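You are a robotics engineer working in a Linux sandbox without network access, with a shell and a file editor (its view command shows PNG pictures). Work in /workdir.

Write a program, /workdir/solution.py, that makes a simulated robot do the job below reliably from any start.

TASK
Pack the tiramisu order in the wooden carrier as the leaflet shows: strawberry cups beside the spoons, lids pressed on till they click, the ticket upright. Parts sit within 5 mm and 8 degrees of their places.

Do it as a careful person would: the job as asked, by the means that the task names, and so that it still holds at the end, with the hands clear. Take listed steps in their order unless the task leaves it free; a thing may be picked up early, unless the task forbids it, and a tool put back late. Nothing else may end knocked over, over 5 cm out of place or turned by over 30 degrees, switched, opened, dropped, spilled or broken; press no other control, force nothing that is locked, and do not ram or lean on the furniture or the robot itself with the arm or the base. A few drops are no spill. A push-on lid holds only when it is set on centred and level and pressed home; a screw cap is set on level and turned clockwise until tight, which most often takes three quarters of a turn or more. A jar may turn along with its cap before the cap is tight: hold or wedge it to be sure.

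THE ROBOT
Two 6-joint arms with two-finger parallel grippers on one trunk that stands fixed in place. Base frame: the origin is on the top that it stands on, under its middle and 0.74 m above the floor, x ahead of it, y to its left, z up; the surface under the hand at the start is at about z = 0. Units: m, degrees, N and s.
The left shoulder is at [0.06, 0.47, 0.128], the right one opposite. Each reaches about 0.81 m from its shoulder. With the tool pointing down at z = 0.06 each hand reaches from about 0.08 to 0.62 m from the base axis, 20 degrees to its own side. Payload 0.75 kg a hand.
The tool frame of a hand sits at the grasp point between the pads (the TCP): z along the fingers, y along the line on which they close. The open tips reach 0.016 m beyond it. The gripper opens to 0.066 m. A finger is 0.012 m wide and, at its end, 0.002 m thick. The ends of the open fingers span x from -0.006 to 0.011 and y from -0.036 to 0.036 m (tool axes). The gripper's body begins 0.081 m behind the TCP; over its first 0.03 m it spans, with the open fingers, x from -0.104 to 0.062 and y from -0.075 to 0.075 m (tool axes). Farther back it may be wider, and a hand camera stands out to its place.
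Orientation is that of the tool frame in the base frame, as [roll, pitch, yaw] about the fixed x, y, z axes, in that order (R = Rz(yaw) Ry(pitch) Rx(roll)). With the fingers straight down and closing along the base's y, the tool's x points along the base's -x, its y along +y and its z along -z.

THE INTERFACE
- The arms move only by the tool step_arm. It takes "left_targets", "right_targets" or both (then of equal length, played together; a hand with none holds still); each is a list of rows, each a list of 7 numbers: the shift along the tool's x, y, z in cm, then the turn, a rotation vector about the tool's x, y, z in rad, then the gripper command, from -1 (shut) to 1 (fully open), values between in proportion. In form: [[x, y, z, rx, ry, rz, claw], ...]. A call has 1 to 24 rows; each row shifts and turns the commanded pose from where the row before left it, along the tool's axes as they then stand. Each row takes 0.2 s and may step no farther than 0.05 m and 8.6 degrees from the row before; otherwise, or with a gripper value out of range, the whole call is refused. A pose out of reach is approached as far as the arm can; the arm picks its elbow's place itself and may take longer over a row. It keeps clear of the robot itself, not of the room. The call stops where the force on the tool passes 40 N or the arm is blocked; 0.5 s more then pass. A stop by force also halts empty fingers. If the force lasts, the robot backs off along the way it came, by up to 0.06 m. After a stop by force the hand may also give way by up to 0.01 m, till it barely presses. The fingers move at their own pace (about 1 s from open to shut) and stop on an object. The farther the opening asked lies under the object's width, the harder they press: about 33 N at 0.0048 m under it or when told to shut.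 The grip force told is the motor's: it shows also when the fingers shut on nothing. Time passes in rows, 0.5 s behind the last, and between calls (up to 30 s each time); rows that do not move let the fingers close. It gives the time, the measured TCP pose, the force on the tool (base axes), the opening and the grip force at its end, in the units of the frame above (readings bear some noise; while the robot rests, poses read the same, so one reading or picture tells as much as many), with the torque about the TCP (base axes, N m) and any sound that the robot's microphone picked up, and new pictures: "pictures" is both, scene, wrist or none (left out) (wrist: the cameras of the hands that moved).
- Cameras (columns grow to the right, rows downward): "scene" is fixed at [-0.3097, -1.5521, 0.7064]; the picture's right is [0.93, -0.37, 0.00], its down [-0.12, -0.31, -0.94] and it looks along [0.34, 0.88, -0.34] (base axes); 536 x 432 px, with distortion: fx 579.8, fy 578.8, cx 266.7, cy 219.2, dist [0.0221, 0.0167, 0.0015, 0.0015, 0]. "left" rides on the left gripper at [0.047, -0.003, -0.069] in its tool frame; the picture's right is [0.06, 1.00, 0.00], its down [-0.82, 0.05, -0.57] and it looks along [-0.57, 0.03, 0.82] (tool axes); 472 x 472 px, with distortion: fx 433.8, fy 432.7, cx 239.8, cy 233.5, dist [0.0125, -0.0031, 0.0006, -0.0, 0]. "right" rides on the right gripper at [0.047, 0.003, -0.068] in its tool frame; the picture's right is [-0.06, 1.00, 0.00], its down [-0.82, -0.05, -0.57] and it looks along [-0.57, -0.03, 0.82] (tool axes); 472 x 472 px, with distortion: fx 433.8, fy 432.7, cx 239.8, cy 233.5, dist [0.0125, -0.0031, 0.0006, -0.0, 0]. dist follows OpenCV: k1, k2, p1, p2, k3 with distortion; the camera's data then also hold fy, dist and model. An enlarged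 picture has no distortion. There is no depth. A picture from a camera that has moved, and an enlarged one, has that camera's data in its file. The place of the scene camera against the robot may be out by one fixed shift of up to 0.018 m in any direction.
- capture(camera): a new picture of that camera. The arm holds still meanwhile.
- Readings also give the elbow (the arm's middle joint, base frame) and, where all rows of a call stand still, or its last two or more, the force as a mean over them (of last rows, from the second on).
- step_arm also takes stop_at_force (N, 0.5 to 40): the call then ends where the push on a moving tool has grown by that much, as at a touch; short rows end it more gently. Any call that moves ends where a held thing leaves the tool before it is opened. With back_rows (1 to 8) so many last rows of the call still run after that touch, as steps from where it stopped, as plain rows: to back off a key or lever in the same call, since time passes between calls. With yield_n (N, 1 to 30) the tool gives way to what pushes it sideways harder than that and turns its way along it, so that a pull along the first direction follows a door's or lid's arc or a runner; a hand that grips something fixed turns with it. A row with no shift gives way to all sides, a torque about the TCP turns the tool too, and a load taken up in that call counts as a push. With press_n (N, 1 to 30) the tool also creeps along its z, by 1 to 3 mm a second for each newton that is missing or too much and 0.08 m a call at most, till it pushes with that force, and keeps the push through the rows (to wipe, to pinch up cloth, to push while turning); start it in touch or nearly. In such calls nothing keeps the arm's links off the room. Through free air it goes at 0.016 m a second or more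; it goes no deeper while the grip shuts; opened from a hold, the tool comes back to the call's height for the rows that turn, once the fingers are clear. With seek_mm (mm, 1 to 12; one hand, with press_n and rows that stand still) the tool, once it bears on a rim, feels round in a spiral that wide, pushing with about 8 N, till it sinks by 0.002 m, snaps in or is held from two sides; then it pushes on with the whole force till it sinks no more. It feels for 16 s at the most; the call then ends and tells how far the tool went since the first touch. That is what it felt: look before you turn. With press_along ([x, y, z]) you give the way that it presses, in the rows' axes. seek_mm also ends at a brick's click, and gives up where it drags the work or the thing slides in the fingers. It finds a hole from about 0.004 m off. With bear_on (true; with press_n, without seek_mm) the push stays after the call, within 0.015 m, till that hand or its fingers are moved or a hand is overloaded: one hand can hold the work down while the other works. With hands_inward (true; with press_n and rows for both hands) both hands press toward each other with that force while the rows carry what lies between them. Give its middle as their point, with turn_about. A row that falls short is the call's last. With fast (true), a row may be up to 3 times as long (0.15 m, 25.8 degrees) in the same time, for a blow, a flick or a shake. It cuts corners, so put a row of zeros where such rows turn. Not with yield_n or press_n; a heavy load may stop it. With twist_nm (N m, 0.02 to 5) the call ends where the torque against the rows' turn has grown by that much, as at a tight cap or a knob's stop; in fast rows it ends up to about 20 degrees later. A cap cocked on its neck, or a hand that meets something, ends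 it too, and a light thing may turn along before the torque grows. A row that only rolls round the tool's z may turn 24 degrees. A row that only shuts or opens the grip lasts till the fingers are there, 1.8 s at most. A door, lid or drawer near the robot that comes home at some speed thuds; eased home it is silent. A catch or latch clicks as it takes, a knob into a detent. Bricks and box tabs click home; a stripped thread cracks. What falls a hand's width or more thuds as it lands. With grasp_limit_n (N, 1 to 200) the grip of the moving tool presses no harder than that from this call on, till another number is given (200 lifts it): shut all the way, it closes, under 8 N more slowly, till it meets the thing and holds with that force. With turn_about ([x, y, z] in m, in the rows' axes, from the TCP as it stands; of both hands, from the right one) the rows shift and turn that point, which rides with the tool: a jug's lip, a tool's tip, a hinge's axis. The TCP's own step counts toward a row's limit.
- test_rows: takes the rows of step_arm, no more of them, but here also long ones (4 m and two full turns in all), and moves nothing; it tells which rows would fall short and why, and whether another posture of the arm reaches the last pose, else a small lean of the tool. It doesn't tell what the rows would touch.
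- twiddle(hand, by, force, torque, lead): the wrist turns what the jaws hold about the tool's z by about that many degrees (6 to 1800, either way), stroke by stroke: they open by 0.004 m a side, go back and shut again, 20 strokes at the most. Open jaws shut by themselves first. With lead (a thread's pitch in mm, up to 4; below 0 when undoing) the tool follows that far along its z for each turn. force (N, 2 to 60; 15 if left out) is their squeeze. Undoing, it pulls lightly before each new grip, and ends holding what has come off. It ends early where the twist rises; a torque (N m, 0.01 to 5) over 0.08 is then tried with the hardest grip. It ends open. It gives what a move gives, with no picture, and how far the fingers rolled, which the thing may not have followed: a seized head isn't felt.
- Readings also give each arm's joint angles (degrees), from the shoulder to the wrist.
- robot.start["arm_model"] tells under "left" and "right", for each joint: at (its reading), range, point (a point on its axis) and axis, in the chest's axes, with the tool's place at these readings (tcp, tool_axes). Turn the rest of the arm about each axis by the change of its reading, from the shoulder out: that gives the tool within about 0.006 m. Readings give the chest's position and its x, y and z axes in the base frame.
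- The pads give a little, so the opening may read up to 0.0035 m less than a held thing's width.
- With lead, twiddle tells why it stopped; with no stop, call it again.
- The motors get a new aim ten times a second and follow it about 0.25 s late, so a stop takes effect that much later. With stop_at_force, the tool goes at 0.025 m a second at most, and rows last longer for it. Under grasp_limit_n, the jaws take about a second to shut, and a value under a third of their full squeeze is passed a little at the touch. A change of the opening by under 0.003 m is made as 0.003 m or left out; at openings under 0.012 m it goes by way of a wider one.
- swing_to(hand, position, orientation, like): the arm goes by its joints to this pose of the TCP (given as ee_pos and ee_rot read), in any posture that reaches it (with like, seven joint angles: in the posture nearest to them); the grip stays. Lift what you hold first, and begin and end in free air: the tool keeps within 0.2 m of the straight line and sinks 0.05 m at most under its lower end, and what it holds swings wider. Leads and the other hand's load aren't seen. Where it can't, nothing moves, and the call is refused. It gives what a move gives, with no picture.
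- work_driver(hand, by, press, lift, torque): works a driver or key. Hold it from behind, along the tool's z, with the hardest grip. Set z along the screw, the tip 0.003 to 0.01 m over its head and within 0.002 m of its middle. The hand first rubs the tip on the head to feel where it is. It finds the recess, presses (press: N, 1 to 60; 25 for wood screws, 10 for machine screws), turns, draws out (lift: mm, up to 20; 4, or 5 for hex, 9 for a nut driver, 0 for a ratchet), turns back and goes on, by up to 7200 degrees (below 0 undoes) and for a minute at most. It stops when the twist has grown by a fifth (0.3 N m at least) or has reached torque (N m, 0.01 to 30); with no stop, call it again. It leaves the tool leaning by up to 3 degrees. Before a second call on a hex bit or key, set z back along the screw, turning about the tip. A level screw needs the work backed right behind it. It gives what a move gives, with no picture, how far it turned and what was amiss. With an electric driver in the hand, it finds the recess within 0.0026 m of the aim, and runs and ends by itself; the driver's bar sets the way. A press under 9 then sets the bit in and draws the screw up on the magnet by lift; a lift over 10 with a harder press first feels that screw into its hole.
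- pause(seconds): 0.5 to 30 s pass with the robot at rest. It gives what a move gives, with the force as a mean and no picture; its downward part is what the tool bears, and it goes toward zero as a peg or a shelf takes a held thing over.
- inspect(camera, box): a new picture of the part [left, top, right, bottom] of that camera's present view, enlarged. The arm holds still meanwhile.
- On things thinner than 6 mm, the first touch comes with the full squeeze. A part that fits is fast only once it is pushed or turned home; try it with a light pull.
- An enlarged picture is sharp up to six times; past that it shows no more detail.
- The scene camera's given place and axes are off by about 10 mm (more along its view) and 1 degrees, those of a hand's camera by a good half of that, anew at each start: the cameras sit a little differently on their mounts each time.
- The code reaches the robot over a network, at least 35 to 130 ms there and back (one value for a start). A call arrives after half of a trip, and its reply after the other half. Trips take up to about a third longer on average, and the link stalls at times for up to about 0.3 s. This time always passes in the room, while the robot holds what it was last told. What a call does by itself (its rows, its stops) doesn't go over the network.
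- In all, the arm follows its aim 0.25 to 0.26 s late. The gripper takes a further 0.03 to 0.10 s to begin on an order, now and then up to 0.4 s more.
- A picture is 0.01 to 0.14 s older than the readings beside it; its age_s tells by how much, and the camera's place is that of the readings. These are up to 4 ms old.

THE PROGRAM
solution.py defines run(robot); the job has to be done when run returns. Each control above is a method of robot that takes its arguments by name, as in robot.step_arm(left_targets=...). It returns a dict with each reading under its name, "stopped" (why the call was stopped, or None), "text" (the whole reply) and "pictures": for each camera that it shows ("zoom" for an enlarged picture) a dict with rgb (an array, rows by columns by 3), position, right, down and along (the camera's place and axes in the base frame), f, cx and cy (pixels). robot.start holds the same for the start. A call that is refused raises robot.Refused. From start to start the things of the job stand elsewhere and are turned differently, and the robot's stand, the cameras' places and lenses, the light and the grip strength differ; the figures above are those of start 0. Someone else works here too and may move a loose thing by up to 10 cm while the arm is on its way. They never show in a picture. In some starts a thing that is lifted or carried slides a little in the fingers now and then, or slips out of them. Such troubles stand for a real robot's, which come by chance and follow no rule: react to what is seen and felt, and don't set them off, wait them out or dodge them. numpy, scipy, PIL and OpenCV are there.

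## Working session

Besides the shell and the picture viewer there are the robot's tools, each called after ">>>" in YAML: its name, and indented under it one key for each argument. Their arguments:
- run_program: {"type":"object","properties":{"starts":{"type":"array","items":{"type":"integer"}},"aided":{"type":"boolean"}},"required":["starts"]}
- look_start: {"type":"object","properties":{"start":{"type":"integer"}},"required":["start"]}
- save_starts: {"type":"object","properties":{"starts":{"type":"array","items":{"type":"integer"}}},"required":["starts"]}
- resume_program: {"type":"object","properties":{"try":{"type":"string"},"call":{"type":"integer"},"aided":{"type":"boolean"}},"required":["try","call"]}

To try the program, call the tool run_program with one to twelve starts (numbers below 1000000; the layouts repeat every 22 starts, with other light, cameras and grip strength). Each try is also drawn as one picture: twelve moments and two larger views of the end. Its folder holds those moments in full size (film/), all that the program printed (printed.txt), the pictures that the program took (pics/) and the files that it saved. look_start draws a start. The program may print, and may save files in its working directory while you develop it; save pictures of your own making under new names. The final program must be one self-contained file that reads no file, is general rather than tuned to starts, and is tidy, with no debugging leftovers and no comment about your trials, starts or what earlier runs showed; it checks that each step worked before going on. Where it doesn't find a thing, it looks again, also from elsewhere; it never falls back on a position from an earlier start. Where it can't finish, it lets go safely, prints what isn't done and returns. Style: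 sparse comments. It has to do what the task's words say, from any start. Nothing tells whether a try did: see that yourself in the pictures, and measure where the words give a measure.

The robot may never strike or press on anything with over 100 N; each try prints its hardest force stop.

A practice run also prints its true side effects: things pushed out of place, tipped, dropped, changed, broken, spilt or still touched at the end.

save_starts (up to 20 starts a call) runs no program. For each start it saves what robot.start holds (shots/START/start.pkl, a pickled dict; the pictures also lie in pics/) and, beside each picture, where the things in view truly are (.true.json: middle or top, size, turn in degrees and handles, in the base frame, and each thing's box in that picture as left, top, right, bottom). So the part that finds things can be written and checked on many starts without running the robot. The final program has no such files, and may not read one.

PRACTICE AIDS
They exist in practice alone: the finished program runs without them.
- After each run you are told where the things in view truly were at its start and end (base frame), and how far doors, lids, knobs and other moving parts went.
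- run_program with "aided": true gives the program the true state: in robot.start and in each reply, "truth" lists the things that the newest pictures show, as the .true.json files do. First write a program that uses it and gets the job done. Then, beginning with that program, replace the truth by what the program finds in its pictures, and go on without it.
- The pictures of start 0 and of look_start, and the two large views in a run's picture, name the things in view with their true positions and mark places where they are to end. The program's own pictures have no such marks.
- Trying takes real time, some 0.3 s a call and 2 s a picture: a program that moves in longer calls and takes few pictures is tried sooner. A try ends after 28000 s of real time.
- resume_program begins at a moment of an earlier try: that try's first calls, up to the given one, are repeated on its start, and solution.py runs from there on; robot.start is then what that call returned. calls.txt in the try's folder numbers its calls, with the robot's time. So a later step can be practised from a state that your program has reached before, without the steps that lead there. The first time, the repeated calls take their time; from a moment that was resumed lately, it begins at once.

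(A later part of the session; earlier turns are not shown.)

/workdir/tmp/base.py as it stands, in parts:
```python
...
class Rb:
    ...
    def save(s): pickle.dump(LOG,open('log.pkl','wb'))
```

>>> run_program:
  starts: [305,310,311,312,313,314,315,316,317,318,319,320]

```text
start 305: the program ran to its end; ended at 1125 s after 839 calls; force stops 0; side effects: none; picture: runs/055_start305/film.png
truly, at the start (base frame, m): wooden dessert carrier middle [0.335, 0.094, 0.02], turned -117.0 degrees; ice pack middle [0.293, 0.548, 0.012], turned -177.0 degrees; card pot holder middle [0.259, 0.366, 0.029], turned 170.0 degrees; coffee tiramisu cup middle [0.149, -0.147, 0.03], turned -90.0 degrees; strawberry tiramisu cup middle [0.204, -0.294, 0.03], turned -164.0 degrees; coffee tiramisu cup middle [0.264, -0.107, 0.03], turned -36.0 degrees; strawberry tiramisu cup middle [0.294, -0.215, 0.03], turned 21.0 degrees; wooden dessert spoon middle [0.503, 0.465, 0.053], turned -90.0 degrees; wooden dessert spoon middle [0.503, 0.425, 0.053], turned -90.0 degrees; wooden dessert spoon middle [0.497, 0.385, 0.053], turned -90.0 degrees; wooden dessert spoon middle [0.503, 0.345, 0.053], turned -90.0 degrees; order ticket middle [0.502, 0.265, 0.049], turned -90.0 degrees; domed lid middle [0.198, -0.433, 0.008], turned -91.0 degrees; domed lid middle [0.421, -0.415, 0.008], turned 5.0 degrees; domed lid middle [0.474, -0.147, 0.008], turned 50.0 degrees; domed lid middle [0.567, -0.292, 0.008], turned -51.0 degrees
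truly, at the end (base frame, m): wooden dessert carrier middle [0.336, 0.094, 0.02], turned -117.0 degrees; ice pack middle [0.332, 0.106, 0.017], turned 63.0 degrees; card pot holder middle [0.334, 0.108, 0.06], turned 63.0 degrees; coffee tiramisu cup middle [0.31, 0.169, 0.035], turned -42.0 degrees; strawberry tiramisu cup middle [0.359, 0.048, 0.035], turned -114.0 degrees; coffee tiramisu cup middle [0.397, 0.123, 0.035], turned 12.0 degrees; strawberry tiramisu cup middle [0.273, 0.092, 0.035], turned 10.0 degrees; wooden dessert spoon middle [0.338, -0.021, 0.055], turned -117.0 degrees; wooden dessert spoon middle [0.303, -0.002, 0.055], turned -117.0 degrees; wooden dessert spoon middle [0.267, 0.016, 0.055], turned -117.0 degrees; wooden dessert spoon middle [0.232, 0.036, 0.055], turned -117.0 degrees; order ticket middle [0.426, 0.059, 0.063], turned -117.0 degrees; domed lid middle [0.31, 0.169, 0.066], turned 137.0 degrees; domed lid middle [0.397, 0.123, 0.066], turned 142.0 degrees; domed lid middle [0.273, 0.092, 0.066], turned 53.0 degrees; domed lid middle [0.359, 0.048, 0.066], turned 28.0 degrees

start 310: the program ran to its end; ended at 1124 s after 804 calls; force stops 0; side effects: none; picture: runs/055_start310/film.png
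truly, at the start (base frame, m): wooden dessert carrier middle [0.347, 0.07, 0.02], turned -90.0 degrees; ice pack middle [0.292, 0.588, 0.012], turned 2.0 degrees; card pot holder middle [0.281, 0.342, 0.029], turned -69.0 degrees; coffee tiramisu cup middle [0.295, -0.092, 0.03], turned -135.0 degrees; strawberry tiramisu cup middle [0.171, -0.188, 0.03], turned 94.0 degrees; coffee tiramisu cup middle [0.387, -0.12, 0.03], turned -125.0 degrees; strawberry tiramisu cup middle [0.25, -0.215, 0.03], turned -124.0 degrees; wooden dessert spoon middle [0.503, 0.465, 0.053], turned -90.0 degrees; wooden dessert spoon middle [0.503, 0.425, 0.053], turned -90.0 degrees; wooden dessert spoon middle [0.497, 0.385, 0.053], turned -90.0 degrees; wooden dessert spoon middle [0.503, 0.345, 0.053], turned -90.0 degrees; order ticket middle [0.502, 0.265, 0.049], turned -90.0 degrees; domed lid middle [0.196, -0.367, 0.008], turned 55.0 degrees; domed lid middle [0.327, -0.422, 0.008], turned 140.0 degrees; domed lid middle [0.468, -0.123, 0.008], turned -77.0 degrees; domed lid middle [0.38, -0.3, 0.008], turned -4.0 degrees
truly, at the end (base frame, m): wooden dessert carrier middle [0.347, 0.07, 0.02], turned -90.0 degrees; ice pack middle [0.34, 0.08, 0.017], turned -90.0 degrees; card pot holder middle [0.34, 0.081, 0.06], turned -91.0 degrees; coffee tiramisu cup middle [0.387, 0.123, 0.035], turned -79.0 degrees; strawberry tiramisu cup middle [0.388, 0.039, 0.035], turned -36.0 degrees; coffee tiramisu cup middle [0.293, 0.124, 0.035], turned -176.0 degrees; strawberry tiramisu cup middle [0.291, 0.038, 0.035], turned -139.0 degrees; wooden dessert spoon middle [0.363, -0.029, 0.055], turned -90.0 degrees; wooden dessert spoon middle [0.32, -0.032, 0.055], turned -90.0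 degrees; wooden dessert spoon middle [0.402, -0.029, 0.055], turned -90.0 degrees; wooden dessert spoon middle [0.282, -0.029, 0.055], turned -90.0 degrees; order ticket middle [0.443, 0.081, 0.063], turned -90.0 degrees; domed lid middle [0.293, 0.124, 0.066], turned -126.0 degrees; domed lid middle [0.387, 0.123, 0.066], turned 125.0 degrees; domed lid middle [0.388, 0.039, 0.066], turned -107.0 degrees; domed lid middle [0.291, 0.038, 0.066], turned 11.0 degrees

start 311: the program ran to its end; ended at 965 s after 738 calls; force stops 0; side effects: none; picture: runs/055_start311/film.png
truly, at the start (base frame, m): wooden dessert carrier middle [0.297, -0.032, 0.02], turned -88.0 degrees; ice pack middle [0.266, 0.441, 0.012], turned 152.0 degrees; card pot holder middle [0.215, 0.226, 0.029], turned 64.0 degrees; strawberry tiramisu cup middle [0.205, -0.402, 0.03], turned 117.0 degrees; strawberry tiramisu cup middle [0.197, -0.258, 0.03], turned -157.0 degrees; wooden dessert spoon middle [0.402, 0.365, 0.053], turned -90.0 degrees; wooden dessert spoon middle [0.402, 0.325, 0.053], turned -90.0 degrees; wooden dessert spoon middle [0.397, 0.285, 0.053], turned -90.0 degrees; wooden dessert spoon middle [0.403, 0.245, 0.053], turned -90.0 degrees; order ticket middle [0.402, 0.165, 0.049], turned -90.0 degrees; domed lid middle [0.218, -0.501, 0.008], turned 44.0 degrees; domed lid middle [0.413, -0.431, 0.008], turned -118.0 degrees; domed lid middle [0.373, -0.224, 0.008], turned -60.0 degrees; domed lid middle [0.361, -0.344, 0.008], turned -78.0 degrees; leaflet middle [0.536, -0.1, 0.133], turned -90.0 degrees
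truly, at the end (base frame, m): wooden dessert carrier middle [0.296, -0.032, 0.02], turned -88.0 degrees; card pot holder middle [0.288, -0.022, 0.06], turned 92.0 degrees; coffee tiramisu cup middle [0.334, 0.023, 0.035], turned 92.0 degrees; strawberry tiramisu cup middle [0.241, -0.067, 0.035], turned 116.0 degrees; coffee tiramisu cup middle [0.24, 0.018, 0.035], turned 23.0 degrees; strawberry tiramisu cup middle [0.337, -0.06, 0.035], turned 161.0 degrees; wooden dessert spoon middle [0.236, -0.135, 0.055], turned -88.0 degrees; wooden dessert spoon middle [0.356, -0.129, 0.055], turned -88.0 degrees; wooden dessert spoon middle [0.276, -0.132, 0.055], turned -87.0 degrees; wooden dessert spoon middle [0.316, -0.131, 0.055], turned -88.0 degrees; order ticket middle [0.392, -0.017, 0.063], turned -88.0 degrees; domed lid middle [0.24, 0.018, 0.066], turned 30.0 degrees; domed lid middle [0.334, 0.023, 0.066], turned -86.0 degrees; domed lid middle [0.337, -0.06, 0.066], turned -73.0 degrees; domed lid middle [0.241, -0.067, 0.066], turned -61.0 degrees

start 312: the program ran to its end; ended at 1157 s after 817 calls; force stops 0; side effects: none; picture: runs/055_start312/film.png
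truly, at the start (base frame, m): wooden dessert carrier middle [0.261, 0.065, 0.02], turned 150.0 degrees; ice pack middle [0.4, 0.549, 0.012], turned -124.0 degrees; card pot holder middle [0.358, 0.335, 0.029], turned -93.0 degrees; coffee tiramisu cup middle [0.281, -0.172, 0.03], turned 110.0 degrees; strawberry tiramisu cup middle [0.191, -0.209, 0.03], turned 34.0 degrees; coffee tiramisu cup middle [0.38, -0.139, 0.03], turned -16.0 degrees; strawberry tiramisu cup middle [0.379, -0.244, 0.03], turned 12.0 degrees; wooden dessert spoon middle [0.502, 0.465, 0.053], turned -90.0 degrees; wooden dessert spoon middle [0.502, 0.425, 0.053], turned -90.0 degrees; wooden dessert spoon middle [0.497, 0.385, 0.053], turned -90.0 degrees; wooden dessert spoon middle [0.502, 0.345, 0.053], turned -90.0 degrees; order ticket middle [0.501, 0.265, 0.049], turned -90.0 degrees; domed lid middle [0.183, -0.365, 0.008], turned -7.0 degrees; domed lid middle [0.385, -0.353, 0.008], turned 87.0 degrees; domed lid middle [0.468, -0.106, 0.008], turned -124.0 degrees; domed lid middle [0.478, -0.218, 0.008], turned -90.0 degrees
truly, at the end (base frame, m): wooden dessert carrier middle [0.261, 0.066, 0.02], turned 150.0 degrees; card pot holder middle [0.273, 0.068, 0.06], turned -30.0 degrees; coffee tiramisu cup middle [0.335, 0.088, 0.035], turned 150.0 degrees; strawberry tiramisu cup middle [0.211, 0.047, 0.035], turned 33.0 degrees; coffee tiramisu cup middle [0.286, 0.007, 0.035], turned 1.0 degrees; wooden dessert spoon middle [0.147, 0.067, 0.055], turned 150.0 degrees; wooden dessert spoon middle [0.167, 0.101, 0.055], turned 150.0 degrees; wooden dessert spoon middle [0.186, 0.136, 0.055], turned 150.0 degrees; wooden dessert spoon middle [0.207, 0.171, 0.055],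 turned 150.0 degrees; order ticket middle [0.223, -0.024, 0.063], turned 150.0 degrees; domed lid middle [0.335, 0.088, 0.066], turned 158.0 degrees; domed lid middle [0.286, 0.007, 0.066], turned 147.0 degrees; domed lid middle [0.211, 0.047, 0.066], turned -95.0 degrees; domed lid middle [0.261, 0.13, 0.066], turned -44.0 degrees

start 313: the program ran to its end; ended at 1055 s after 780 calls; force stops 0; side effects: none; picture: runs/055_start313/film.png
truly, at the start (base frame, m): wooden dessert carrier middle [0.294, 0.089, 0.02], turned 101.0 degrees; ice pack middle [0.372, 0.597, 0.012], turned 128.0 degrees; card pot holder middle [0.285, 0.364, 0.029], turned -139.0 degrees; coffee tiramisu cup middle [0.185, -0.124, 0.03], turned 108.0 degrees; strawberry tiramisu cup middle [0.269, -0.167, 0.03], turned -69.0 degrees; coffee tiramisu cup middle [0.367, -0.131, 0.03], turned 0.0 degrees; strawberry tiramisu cup middle [0.377, -0.219, 0.03], turned 52.0 degrees; wooden dessert spoon middle [0.502, 0.465, 0.053], turned -90.0 degrees; wooden dessert spoon middle [0.502, 0.425, 0.053], turned -90.0 degrees; wooden dessert spoon middle [0.497, 0.385, 0.053], turned -90.0 degrees; wooden dessert spoon middle [0.502, 0.345, 0.053], turned -90.0 degrees; order ticket middle [0.501, 0.265, 0.049], turned -90.0 degrees; domed lid middle [0.158, -0.286, 0.008], turned -85.0 degrees; domed lid middle [0.274, -0.385, 0.008], turned 158.0 degrees; domed lid middle [0.454, -0.115, 0.008], turned -84.0 degrees; domed lid middle [0.471, -0.243, 0.008], turned -123.0 degrees
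truly, at the end (base frame, m): wooden dessert carrier middle [0.294, 0.089, 0.02], turned 101.0 degrees; ice pack middle [0.303, 0.082, 0.017], turned 101.0 degrees; card pot holder middle [0.303, 0.082, 0.06], turned 101.0 degrees; coffee tiramisu cup middle [0.263, 0.031, 0.035], turned 73.0 degrees; strawberry tiramisu cup middle [0.342, 0.132, 0.035], turned -133.0 degrees; coffee tiramisu cup middle [0.359, 0.051, 0.035], turned -18.0 degrees; strawberry tiramisu cup middle [0.248, 0.116, 0.035], turned 49.0 degrees; wooden dessert spoon middle [0.221, 0.176, 0.055], turned -79.0 degrees; wooden dessert spoon middle [0.264, 0.186, 0.055], turned -79.0 degrees; wooden dessert spoon middle [0.303, 0.194, 0.055], turned -79.0 degrees; wooden dessert spoon middle [0.338, 0.201, 0.055], turned -79.0 degrees; order ticket middle [0.204, 0.062, 0.063], turned 101.0 degrees; domed lid middle [0.263, 0.031, 0.066], turned -90.0 degrees; domed lid middle [0.359, 0.051, 0.066], turned -178.0 degrees; domed lid middle [0.248, 0.116, 0.066], turned -28.0 degrees; domed lid middle [0.342, 0.132, 0.066], turned -144.0 degrees

start 314: the program ran to its end; ended at 1114 s after 798 calls; force stops 0; side effects: none; picture: runs/055_start314/film.png
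truly, at the start (base frame, m): wooden dessert carrier middle [0.311, 0.013, 0.02], turned 45.0 degrees; ice pack middle [0.352, 0.523, 0.012], turned -145.0 degrees; card pot holder middle [0.25, 0.328, 0.029], turned 115.0 degrees; coffee tiramisu cup middle [0.238, -0.181, 0.03], turned -97.0 degrees; strawberry tiramisu cup middle [0.084, -0.15, 0.03], turned 135.0 degrees; coffee tiramisu cup middle [0.32, -0.185, 0.03], turned -10.0 degrees; strawberry tiramisu cup middle [0.295, -0.312, 0.03], turned 106.0 degrees; wooden dessert spoon middle [0.453, 0.415, 0.053], turned -90.0 degrees; wooden dessert spoon middle [0.453, 0.375, 0.053], turned -90.0 degrees; wooden dessert spoon middle [0.447, 0.335, 0.053], turned -90.0 degrees; wooden dessert spoon middle [0.453, 0.295, 0.053], turned -90.0 degrees; order ticket middle [0.452, 0.215, 0.049], turned -90.0 degrees; domed lid middle [0.205, -0.368, 0.008], turned 75.0 degrees; domed lid middle [0.207, -0.484, 0.008], turned -10.0 degrees; domed lid middle [0.429, -0.19, 0.008], turned -80.0 degrees; domed lid middle [0.415, -0.309, 0.008], turned -8.0 degrees
truly, at the end (base frame, m): wooden dessert carrier middle [0.311, 0.013, 0.02], turned 45.0 degrees; ice pack middle [0.308, 0.002, 0.017], turned 45.0 degrees; card pot holder middle [0.31, 0.002, 0.06], turned 45.0 degrees; coffee tiramisu cup middle [0.246, 0.006, 0.035], turned -38.0 degrees; strawberry tiramisu cup middle [0.306, 0.067, 0.035], turned 149.0 degrees; coffee tiramisu cup middle [0.314, -0.063, 0.035], turned 50.0 degrees; wooden dessert spoon middle [0.431, 0.035, 0.055], turned -135.0 degrees; order ticket middle [0.237, 0.072, 0.063], turned 45.0 degrees; domed lid middle [0.246, 0.006, 0.066], turned 150.0 degrees; domed lid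 middle [0.314, -0.063, 0.066], turned 65.0 degrees; domed lid middle [0.375, -0.001, 0.066], turned -36.0 degrees; domed lid middle [0.306, 0.067, 0.066], turned 52.0 degrees

start 315: the program ran to its end; ended at 1081 s after 787 calls; force stops 0; side effects: none; picture: runs/055_start315/film.png
truly, at the start (base frame, m): wooden dessert carrier middle [0.316, 0.09, 0.02], turned -92.0 degrees; ice pack middle [0.474, 0.524, 0.012], turned -176.0 degrees; card pot holder middle [0.254, 0.366, 0.029], turned 178.0 degrees; coffee tiramisu cup middle [0.263, -0.105, 0.03], turned 74.0 degrees; strawberry tiramisu cup middle [0.202, -0.192, 0.03], turned 90.0 degrees; coffee tiramisu cup middle [0.377, -0.075, 0.03], turned -38.0 degrees; strawberry tiramisu cup middle [0.29, -0.191, 0.03], turned 42.0 degrees; wooden dessert spoon middle [0.502, 0.465, 0.053], turned -90.0 degrees; wooden dessert spoon middle [0.502, 0.425, 0.053], turned -90.0 degrees; wooden dessert spoon middle [0.497, 0.385, 0.053], turned -90.0 degrees; wooden dessert spoon middle [0.502, 0.345, 0.053], turned -90.0 degrees; order ticket middle [0.501, 0.265, 0.049], turned -90.0 degrees; domed lid middle [0.122, -0.318, 0.008], turned -135.0 degrees; domed lid middle [0.433, -0.328, 0.008], turned 5.0 degrees; domed lid middle [0.474, -0.068, 0.008], turned 89.0 degrees; domed lid middle [0.429, -0.219, 0.008], turned 174.0 degrees
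truly, at the end (base frame, m): wooden dessert carrier middle [0.316, 0.09, 0.02], turned -92.0 degrees; card pot holder middle [0.311, 0.101, 0.06], turned 88.0 degrees; coffee tiramisu cup middle [0.262, 0.145, 0.035], turned 101.0 degrees; strawberry tiramisu cup middle [0.26, 0.062, 0.035], turned 73.0 degrees; strawberry tiramisu cup middle [0.358, 0.06, 0.035], turned -66.0 degrees; wooden dessert spoon middle [0.368, -0.012, 0.055], turned -92.0 degrees; wooden dessert spoon middle [0.328, -0.011, 0.055], turned -92.0 degrees; wooden dessert spoon middle [0.288, -0.009, 0.055], turned -92.0 degrees; wooden dessert spoon middle [0.244, -0.008, 0.055], turned -92.0 degrees; order ticket middle [0.412, 0.096, 0.063], turned -92.0 degrees; domed lid middle [0.262, 0.145, 0.066], turned 46.0 degrees; domed lid middle [0.36, 0.141, 0.066], turned 63.0 degrees; domed lid middle [0.358, 0.06, 0.066], turned 58.0 degrees; domed lid middle [0.26, 0.062, 0.066], turned -158.0 degrees; bread tray middle [0.255, -0.81, 0.015], turned -90.0 degrees

start 316: the program ran to its end; ended at 1093 s after 823 calls; force stops 0; side effects: none; picture: runs/055_start316/film.png
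truly, at the start (base frame, m): wooden dessert carrier middle [0.319, 0.066, 0.02], turned -84.0 degrees; ice pack middle [0.279, 0.536, 0.012], turned 113.0 degrees; card pot holder middle [0.254, 0.306, 0.029], turned -94.0 degrees; coffee tiramisu cup middle [0.134, -0.011, 0.03], turned -67.0 degrees; strawberry tiramisu cup middle [0.128, -0.147, 0.03], turned -24.0 degrees; coffee tiramisu cup middle [0.227, -0.124, 0.03], turned 32.0 degrees; strawberry tiramisu cup middle [0.326, -0.119, 0.03], turned 17.0 degrees; wooden dessert spoon middle [0.452, 0.465, 0.053], turned -90.0 degrees; wooden dessert spoon middle [0.452, 0.425, 0.053], turned -90.0 degrees; wooden dessert spoon middle [0.447, 0.385, 0.053], turned -90.0 degrees; wooden dessert spoon middle [0.452, 0.345, 0.053], turned -90.0 degrees; order ticket middle [0.451, 0.265, 0.049], turned -90.0 degrees; domed lid middle [0.178, -0.285, 0.008], turned -130.0 degrees; domed lid middle [0.335, -0.424, 0.008], turned -36.0 degrees; domed lid middle [0.425, -0.139, 0.008], turned 172.0 degrees; domed lid middle [0.396, -0.313, 0.008], turned -174.0 degrees
truly, at the end (base frame, m): wooden dessert carrier middle [0.319, 0.066, 0.02], turned -84.0 degrees; card pot holder middle [0.311, 0.077, 0.06], turned -84.0 degrees; strawberry tiramisu cup middle [0.267, 0.03, 0.035], turned -63.0 degrees; coffee tiramisu cup middle [0.259, 0.115, 0.035], turned 22.0 degrees; strawberry tiramisu cup middle [0.364, 0.042, 0.035], turned -22.0 degrees; wooden dessert spoon middle [0.344, -0.031, 0.055], turned -83.0 degrees; wooden dessert spoon middle [0.304, -0.036, 0.055], turned -84.0 degrees; wooden dessert spoon middle [0.265, -0.04, 0.055], turned -84.0 degrees; wooden dessert spoon middle [0.384, -0.027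, 0.055], turned -84.0 degrees; order ticket middle [0.41, 0.085, 0.062], turned -84.0 degrees; domed lid middle [0.267, 0.03, 0.066], turned -169.0 degrees; domed lid middle [0.259, 0.115, 0.066], turned 43.0 degrees; domed lid middle [0.364, 0.042, 0.066], turned 151.0 degrees; domed lid middle [0.354, 0.124, 0.066], turned -116.0 degrees

start 317: the program ran to its end; ended at 1103 s after 828 calls; force stops 0; side effects: none; picture: runs/055_start317/film.png
truly, at the start (base frame, m): wooden dessert carrier middle [0.321, 0.073, 0.02], turned 178.0 degrees; ice pack middle [0.406, 0.521, 0.012], turned 122.0 degrees; card pot holder middle [0.318, 0.297, 0.029], turned -82.0 degrees; coffee tiramisu cup middle [0.231, -0.09, 0.03], turned 154.0 degrees; strawberry tiramisu cup middle [0.143, -0.165, 0.03], turned 62.0 degrees; coffee tiramisu cup middle [0.347, -0.148, 0.03], turned 6.0 degrees; strawberry tiramisu cup middle [0.308, -0.291, 0.03], turned 128.0 degrees; wooden dessert spoon middle [0.503, 0.465, 0.053], turned -90.0 degrees; wooden dessert spoon middle [0.503, 0.425, 0.053], turned -90.0 degrees; wooden dessert spoon middle [0.497, 0.385, 0.053], turned -90.0 degrees; wooden dessert spoon middle [0.503, 0.345, 0.053], turned -90.0 degrees; order ticket middle [0.502, 0.265, 0.049], turned -90.0 degrees; domed lid middle [0.151, -0.348, 0.008], turned 98.0 degrees; domed lid middle [0.363, -0.391, 0.008], turned 12.0 degrees; domed lid middle [0.457, -0.107, 0.008], turned -111.0 degrees; domed lid middle [0.464, -0.271, 0.008], turned 72.0 degrees
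truly, at the end (base frame, m): wooden dessert carrier middle [0.322, 0.073, 0.02], turned 178.0 degrees; card pot holder middle [0.332, 0.08, 0.06], turned -2.0 degrees; coffee tiramisu cup middle [0.377, 0.126, 0.035], turned 166.0 degrees; strawberry tiramisu cup middle [0.288, 0.034, 0.035], turned 60.0 degrees; coffee tiramisu cup middle [0.372, 0.032, 0.035], turned 33.0 degrees; strawberry tiramisu cup middle [0.291, 0.13, 0.035], turned -129.0 degrees; wooden dessert spoon middle [0.22, 0.025, 0.055], turned 178.0 degrees; wooden dessert spoon middle [0.222, 0.06, 0.055], turned 178.0 degrees; wooden dessert spoon middle [0.223, 0.101, 0.055], turned 178.0 degrees; wooden dessert spoon middle [0.224, 0.141, 0.055], turned 178.0 degrees; order ticket middle [0.33, -0.022, 0.063], turned 178.0 degrees; domed lid middle [0.377, 0.126, 0.066], turned -62.0 degrees; domed lid middle [0.288, 0.034, 0.066], turned 55.0 degrees; domed lid middle [0.291, 0.13, 0.066], turned -81.0 degrees; domed lid middle [0.372, 0.032, 0.066], turned 103.0 degrees; bread tray middle [0.255, -0.81, 0.015], turned -90.0 degrees

start 318: the program ran to its end; ended at 1013 s after 777 calls; force stops 0; side effects: none; picture: runs/055_start318/film.png
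truly, at the start (base frame, m): wooden dessert carrier middle [0.319, -0.011, 0.02], turned -91.0 degrees; ice pack middle [0.488, 0.473, 0.012], turned 12.0 degrees; card pot holder middle [0.251, 0.264, 0.029], turned 180.0 degrees; coffee tiramisu cup middle [0.109, -0.093, 0.03], turned -162.0 degrees; strawberry tiramisu cup middle [0.268, -0.292, 0.03], turned 105.0 degrees; coffee tiramisu cup middle [0.352, -0.233, 0.03], turned -84.0 degrees; strawberry tiramisu cup middle [0.355, -0.379, 0.03], turned -117.0 degrees; wooden dessert spoon middle [0.503, 0.365, 0.053], turned -90.0 degrees; wooden dessert spoon middle [0.503, 0.325, 0.053], turned -90.0 degrees; wooden dessert spoon middle [0.497, 0.285, 0.053], turned -90.0 degrees; wooden dessert spoon middle [0.503, 0.245, 0.053], turned -90.0 degrees; order ticket middle [0.502, 0.165, 0.049], turned -90.0 degrees; domed lid middle [0.25, -0.413, 0.008], turned -74.0 degrees; domed lid middle [0.325, -0.529, 0.008], turned 36.0 degrees; domed lid middle [0.477, -0.218, 0.008], turned -106.0 degrees; domed lid middle [0.443, -0.327, 0.008], turned 148.0 degrees
truly, at the end (base frame, m): wooden dessert carrier middle [0.319, -0.011, 0.02], turned -91.0 degrees; ice pack middle [0.313, 0.0, 0.017], turned -91.0 degrees; card pot holder middle [0.311, 0.001, 0.06], turned 89.0 degrees; coffee tiramisu cup middle [0.263, 0.045, 0.035], turned 137.0 degrees; strawberry tiramisu cup middle [0.36, -0.042, 0.035], turned 76.0 degrees; coffee tiramisu cup middle [0.36, 0.043, 0.035], turned -100.0 degrees; strawberry tiramisu cup middle [0.262, -0.042, 0.035], turned -103.0 degrees; wooden dessert spoon middle [0.248, -0.11, 0.055], turned -91.0 degrees; wooden dessert spoon middle [0.373, -0.111, 0.055],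 turned -91.0 degrees; wooden dessert spoon middle [0.293, -0.11, 0.055], turned -91.0 degrees; wooden dessert spoon middle [0.332, -0.111, 0.055], turned -91.0 degrees; order ticket middle [0.416, -0.003, 0.063], turned -91.0 degrees; domed lid middle [0.36, -0.042, 0.066], turned -62.0 degrees; domed lid middle [0.262, -0.042, 0.066], turned 94.0 degrees; domed lid middle [0.36, 0.043, 0.066], turned -92.0 degrees; domed lid middle [0.263, 0.045, 0.066], turned 163.0 degrees

start 319: the program ran to its end; ended at 1112 s after 813 calls; force stops 0; side effects: none; picture: runs/055_start319/film.png
truly, at the start (base frame, m): wooden dessert carrier middle [0.313, 0.079, 0.02], turned -88.0 degrees; ice pack middle [0.295, 0.536, 0.012], turned 32.0 degrees; card pot holder middle [0.314, 0.343, 0.029], turned -68.0 degrees; coffee tiramisu cup middle [0.194, -0.116, 0.03], turned -59.0 degrees; strawberry tiramisu cup middle [0.073, -0.227, 0.03], turned 42.0 degrees; coffee tiramisu cup middle [0.311, -0.129, 0.03], turned 49.0 degrees; strawberry tiramisu cup middle [0.374, -0.229, 0.03], turned -19.0 degrees; wooden dessert spoon middle [0.503, 0.465, 0.053], turned -90.0 degrees; wooden dessert spoon middle [0.503, 0.425, 0.053], turned -90.0 degrees; wooden dessert spoon middle [0.497, 0.385, 0.053], turned -90.0 degrees; wooden dessert spoon middle [0.503, 0.345, 0.053], turned -90.0 degrees; order ticket middle [0.502, 0.265, 0.049], turned -90.0 degrees; domed lid middle [0.197, -0.294, 0.008], turned 154.0 degrees; domed lid middle [0.295, -0.356, 0.008], turned 145.0 degrees; domed lid middle [0.421, -0.131, 0.008], turned 6.0 degrees; domed lid middle [0.445, -0.321, 0.008], turned -158.0 degrees
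truly, at the end (base frame, m): wooden dessert carrier middle [0.313, 0.079, 0.02], turned -88.0 degrees; card pot holder middle [0.306, 0.09, 0.06], turned -88.0 degrees; strawberry tiramisu cup middle [0.357, 0.051, 0.035], turned 59.0 degrees; coffee tiramisu cup middle [0.257, 0.131, 0.035], turned 93.0 degrees; strawberry tiramisu cup middle [0.26, 0.047, 0.035], turned -16.0 degrees; wooden dessert spoon middle [0.368, -0.019, 0.055], turned -88.0 degrees; wooden dessert spoon middle [0.332, -0.02, 0.055], turned -88.0 degrees; wooden dessert spoon middle [0.292, -0.021, 0.055], turned -88.0 degrees; wooden dessert spoon middle [0.252, -0.024, 0.055], turned -88.0 degrees; order ticket middle [0.406, 0.092, 0.063], turned -88.0 degrees; domed lid middle [0.257, 0.131, 0.066], turned -35.0 degrees; domed lid middle [0.26, 0.047, 0.066], turned 164.0 degrees; domed lid middle [0.357, 0.051, 0.066], turned -25.0 degrees; domed lid middle [0.353, 0.135, 0.066], turned 175.0 degrees; bread tray middle [0.255, -0.81, 0.015], turned -90.0 degrees

start 320: the program ran to its end; ended at 1160 s after 824 calls; force stops 0; side effects: none; picture: runs/055_start320/film.png
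truly, at the start (base frame, m): wooden dessert carrier middle [0.308, 0.069, 0.02], turned -98.0 degrees; ice pack middle [0.392, 0.576, 0.012], turned 10.0 degrees; card pot holder middle [0.291, 0.362, 0.029], turned -95.0 degrees; coffee tiramisu cup middle [0.11, -0.005, 0.03], turned 3.0 degrees; strawberry tiramisu cup middle [0.236, -0.111, 0.03], turned -73.0 degrees; coffee tiramisu cup middle [0.476, -0.049, 0.03], turned -150.0 degrees; strawberry tiramisu cup middle [0.273, -0.267, 0.03], turned 6.0 degrees; wooden dessert spoon middle [0.502, 0.465, 0.053], turned -90.0 degrees; wooden dessert spoon middle [0.502, 0.425, 0.053], turned -90.0 degrees; wooden dessert spoon middle [0.497, 0.385, 0.053], turned -90.0 degrees; wooden dessert spoon middle [0.502, 0.345, 0.053], turned -90.0 degrees; order ticket middle [0.501, 0.265, 0.049], turned -90.0 degrees; domed lid middle [0.198, -0.424, 0.008], turned -161.0 degrees; domed lid middle [0.407, -0.374, 0.008], turned -81.0 degrees; domed lid middle [0.435, -0.183, 0.008], turned -82.0 degrees; domed lid middle [0.499, -0.292, 0.008], turned -82.0 degrees
truly, at the end (base frame, m): wooden dessert carrier middle [0.308, 0.069, 0.02], turned -98.0 degrees; ice pack middle [0.304, 0.079, 0.017], turned -98.0 degrees; card pot holder middle [0.302, 0.081, 0.06], turned -98.0 degrees; coffee tiramisu cup middle [0.355, 0.117, 0.035], turned -21.0 degrees; strawberry tiramisu cup middle [0.248, 0.046, 0.035], turned -96.0 degrees; coffee tiramisu cup middle [0.262, 0.13, 0.035], turned -128.0 degrees; strawberry tiramisu cup middle [0.344, 0.03, 0.035], turned -33.0 degrees; wooden dessert spoon middle [0.349, -0.039, 0.055], turned -98.0 degrees; wooden dessert spoon middle [0.309, -0.032, 0.055], turned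 -98.0 degrees; wooden dessert spoon middle [0.269, -0.026, 0.055], turned -98.0 degrees; wooden dessert spoon middle [0.225, -0.021, 0.055], turned -98.0 degrees; order ticket middle [0.404, 0.065, 0.063], turned -98.0 degrees; domed lid middle [0.262, 0.13, 0.066], turned 43.0 degrees; domed lid middle [0.344, 0.03, 0.066], turned 14.0 degrees; domed lid middle [0.248, 0.046, 0.066], turned -89.0 degrees; domed lid middle [0.355, 0.117, 0.066], turned -120.0 degrees
```

View /workdir/tmp/m.png

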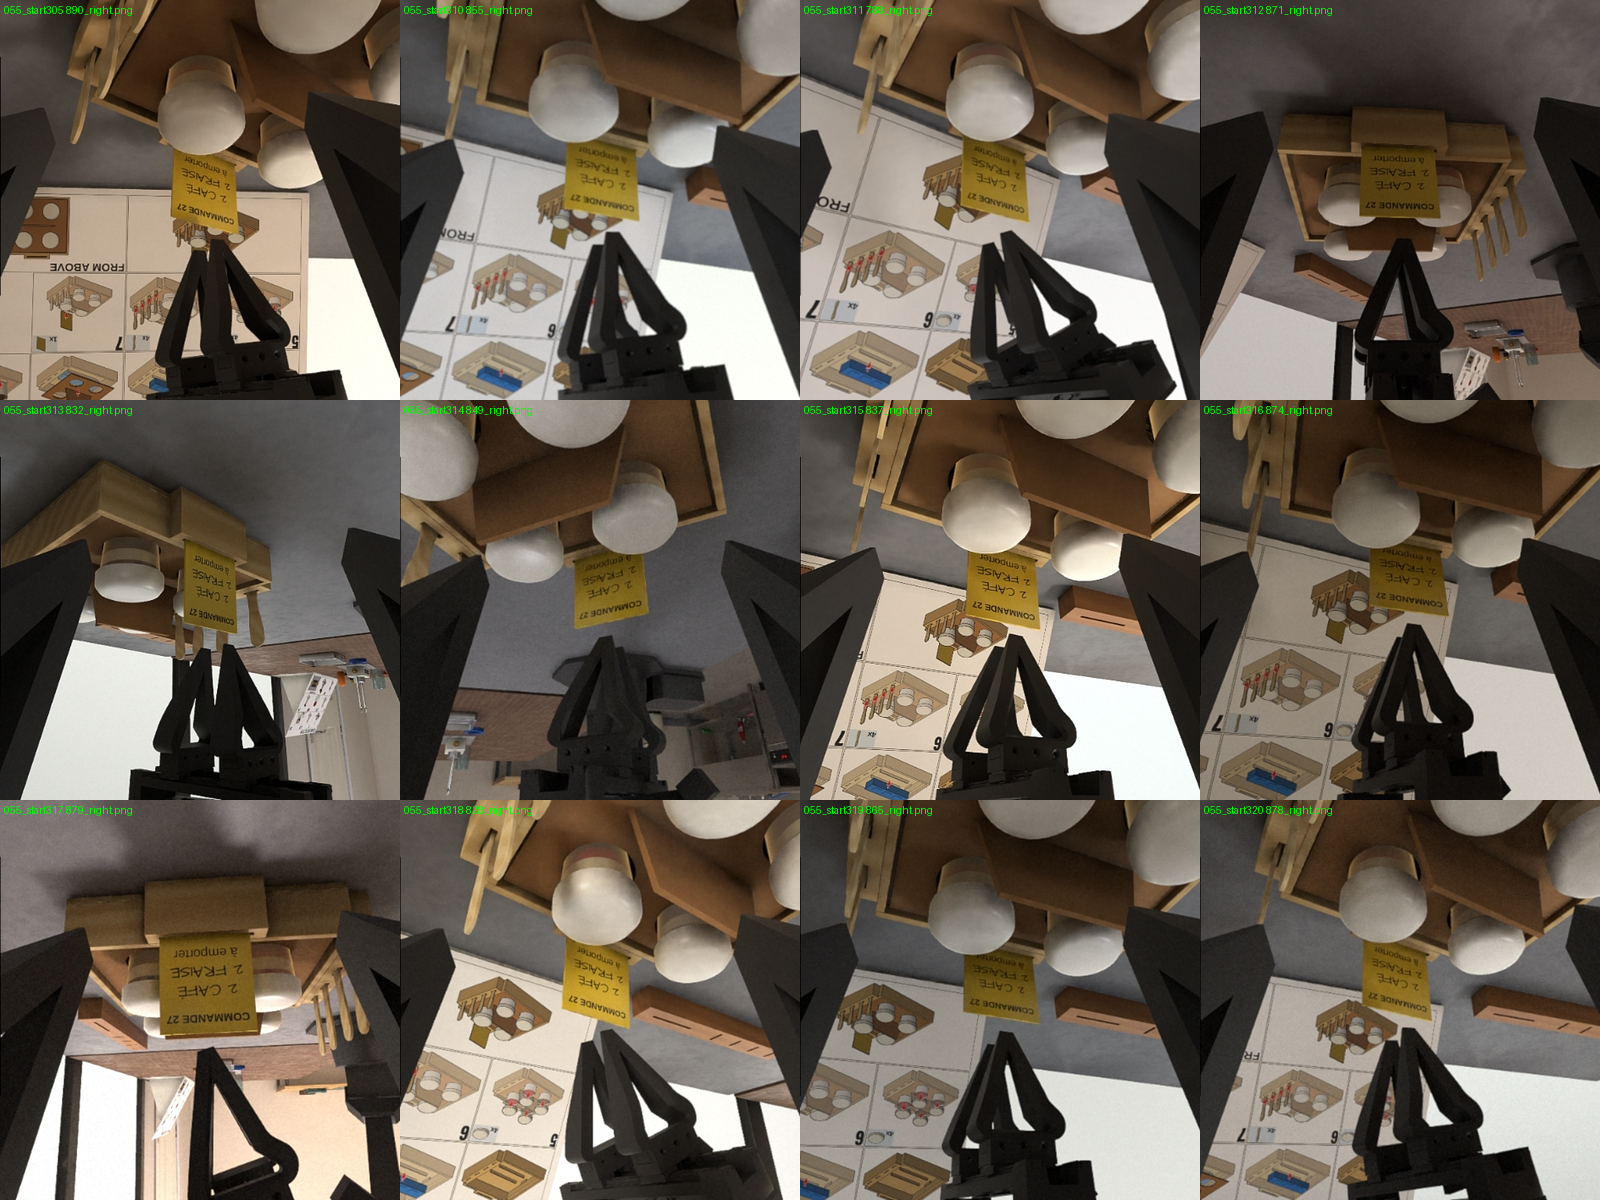

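View /workdir/runs/055_start314/film.png

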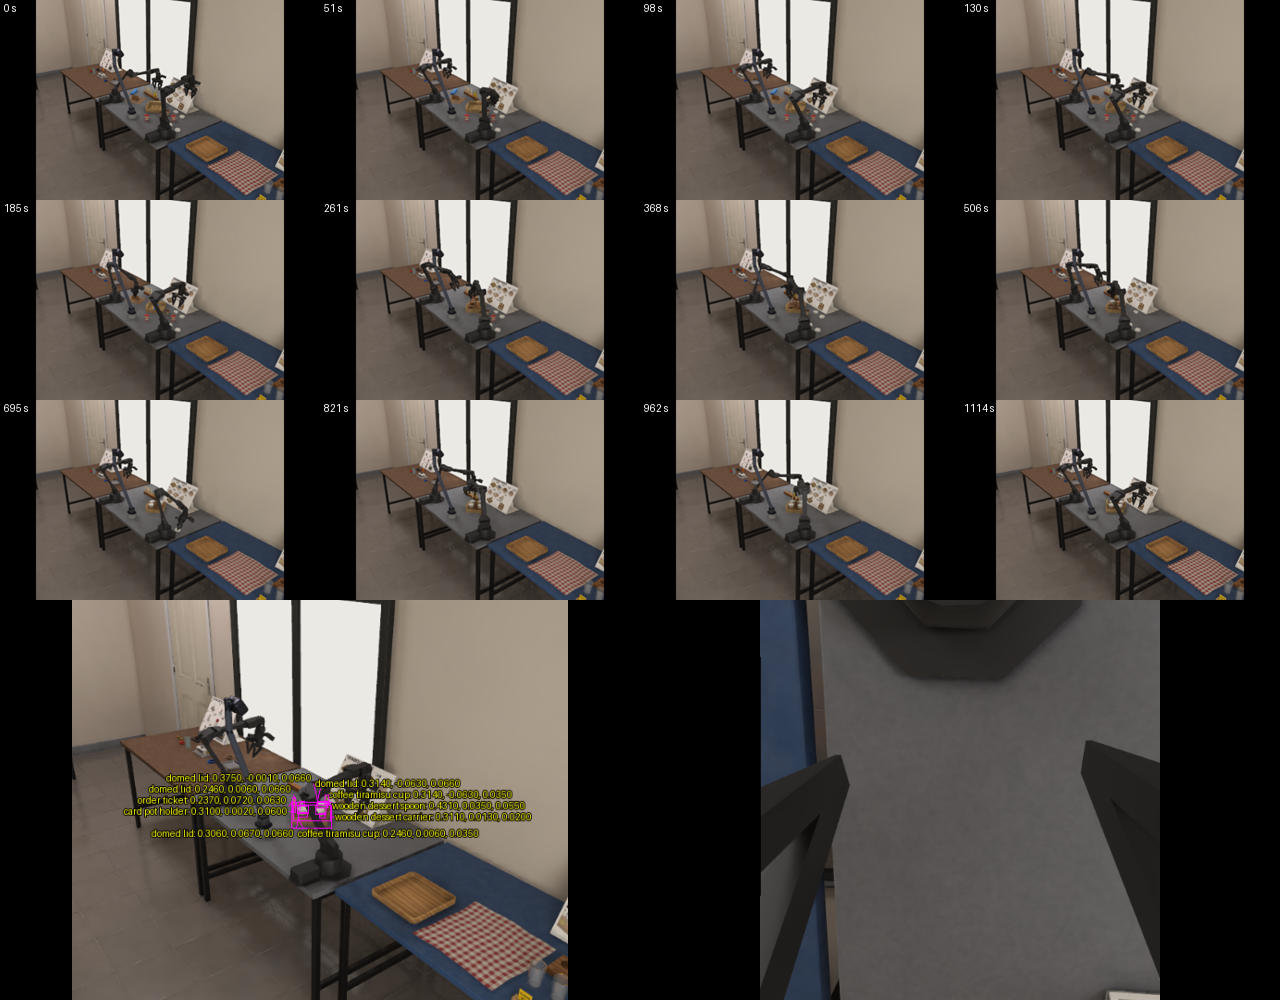

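```bash
cd /workdir; python3 - <<'E'
import glob,os
from PIL import Image, ImageDraw
ps=sorted([p for p in glob.glob('runs/055_start314/pics/*.png') if 'scene' not in p],key=lambda p:int(os.path.basename(p).split('_')[0]))[-12:]
S=400; M=Image.new('RGB',(S*4,S*3))
for i,p in enumerate(ps):
    im=Image.open(p).convert('RGB').resize((S,S),Image.LANCZOS); ImageDraw.Draw(im).text((4,4),os.path.basename(p),fill=(0,255,0)); M.paste(im,(S*(i%4),S*(i//4)))
M.save('tmp/m2.png')
E
```

```text
(no output)
```

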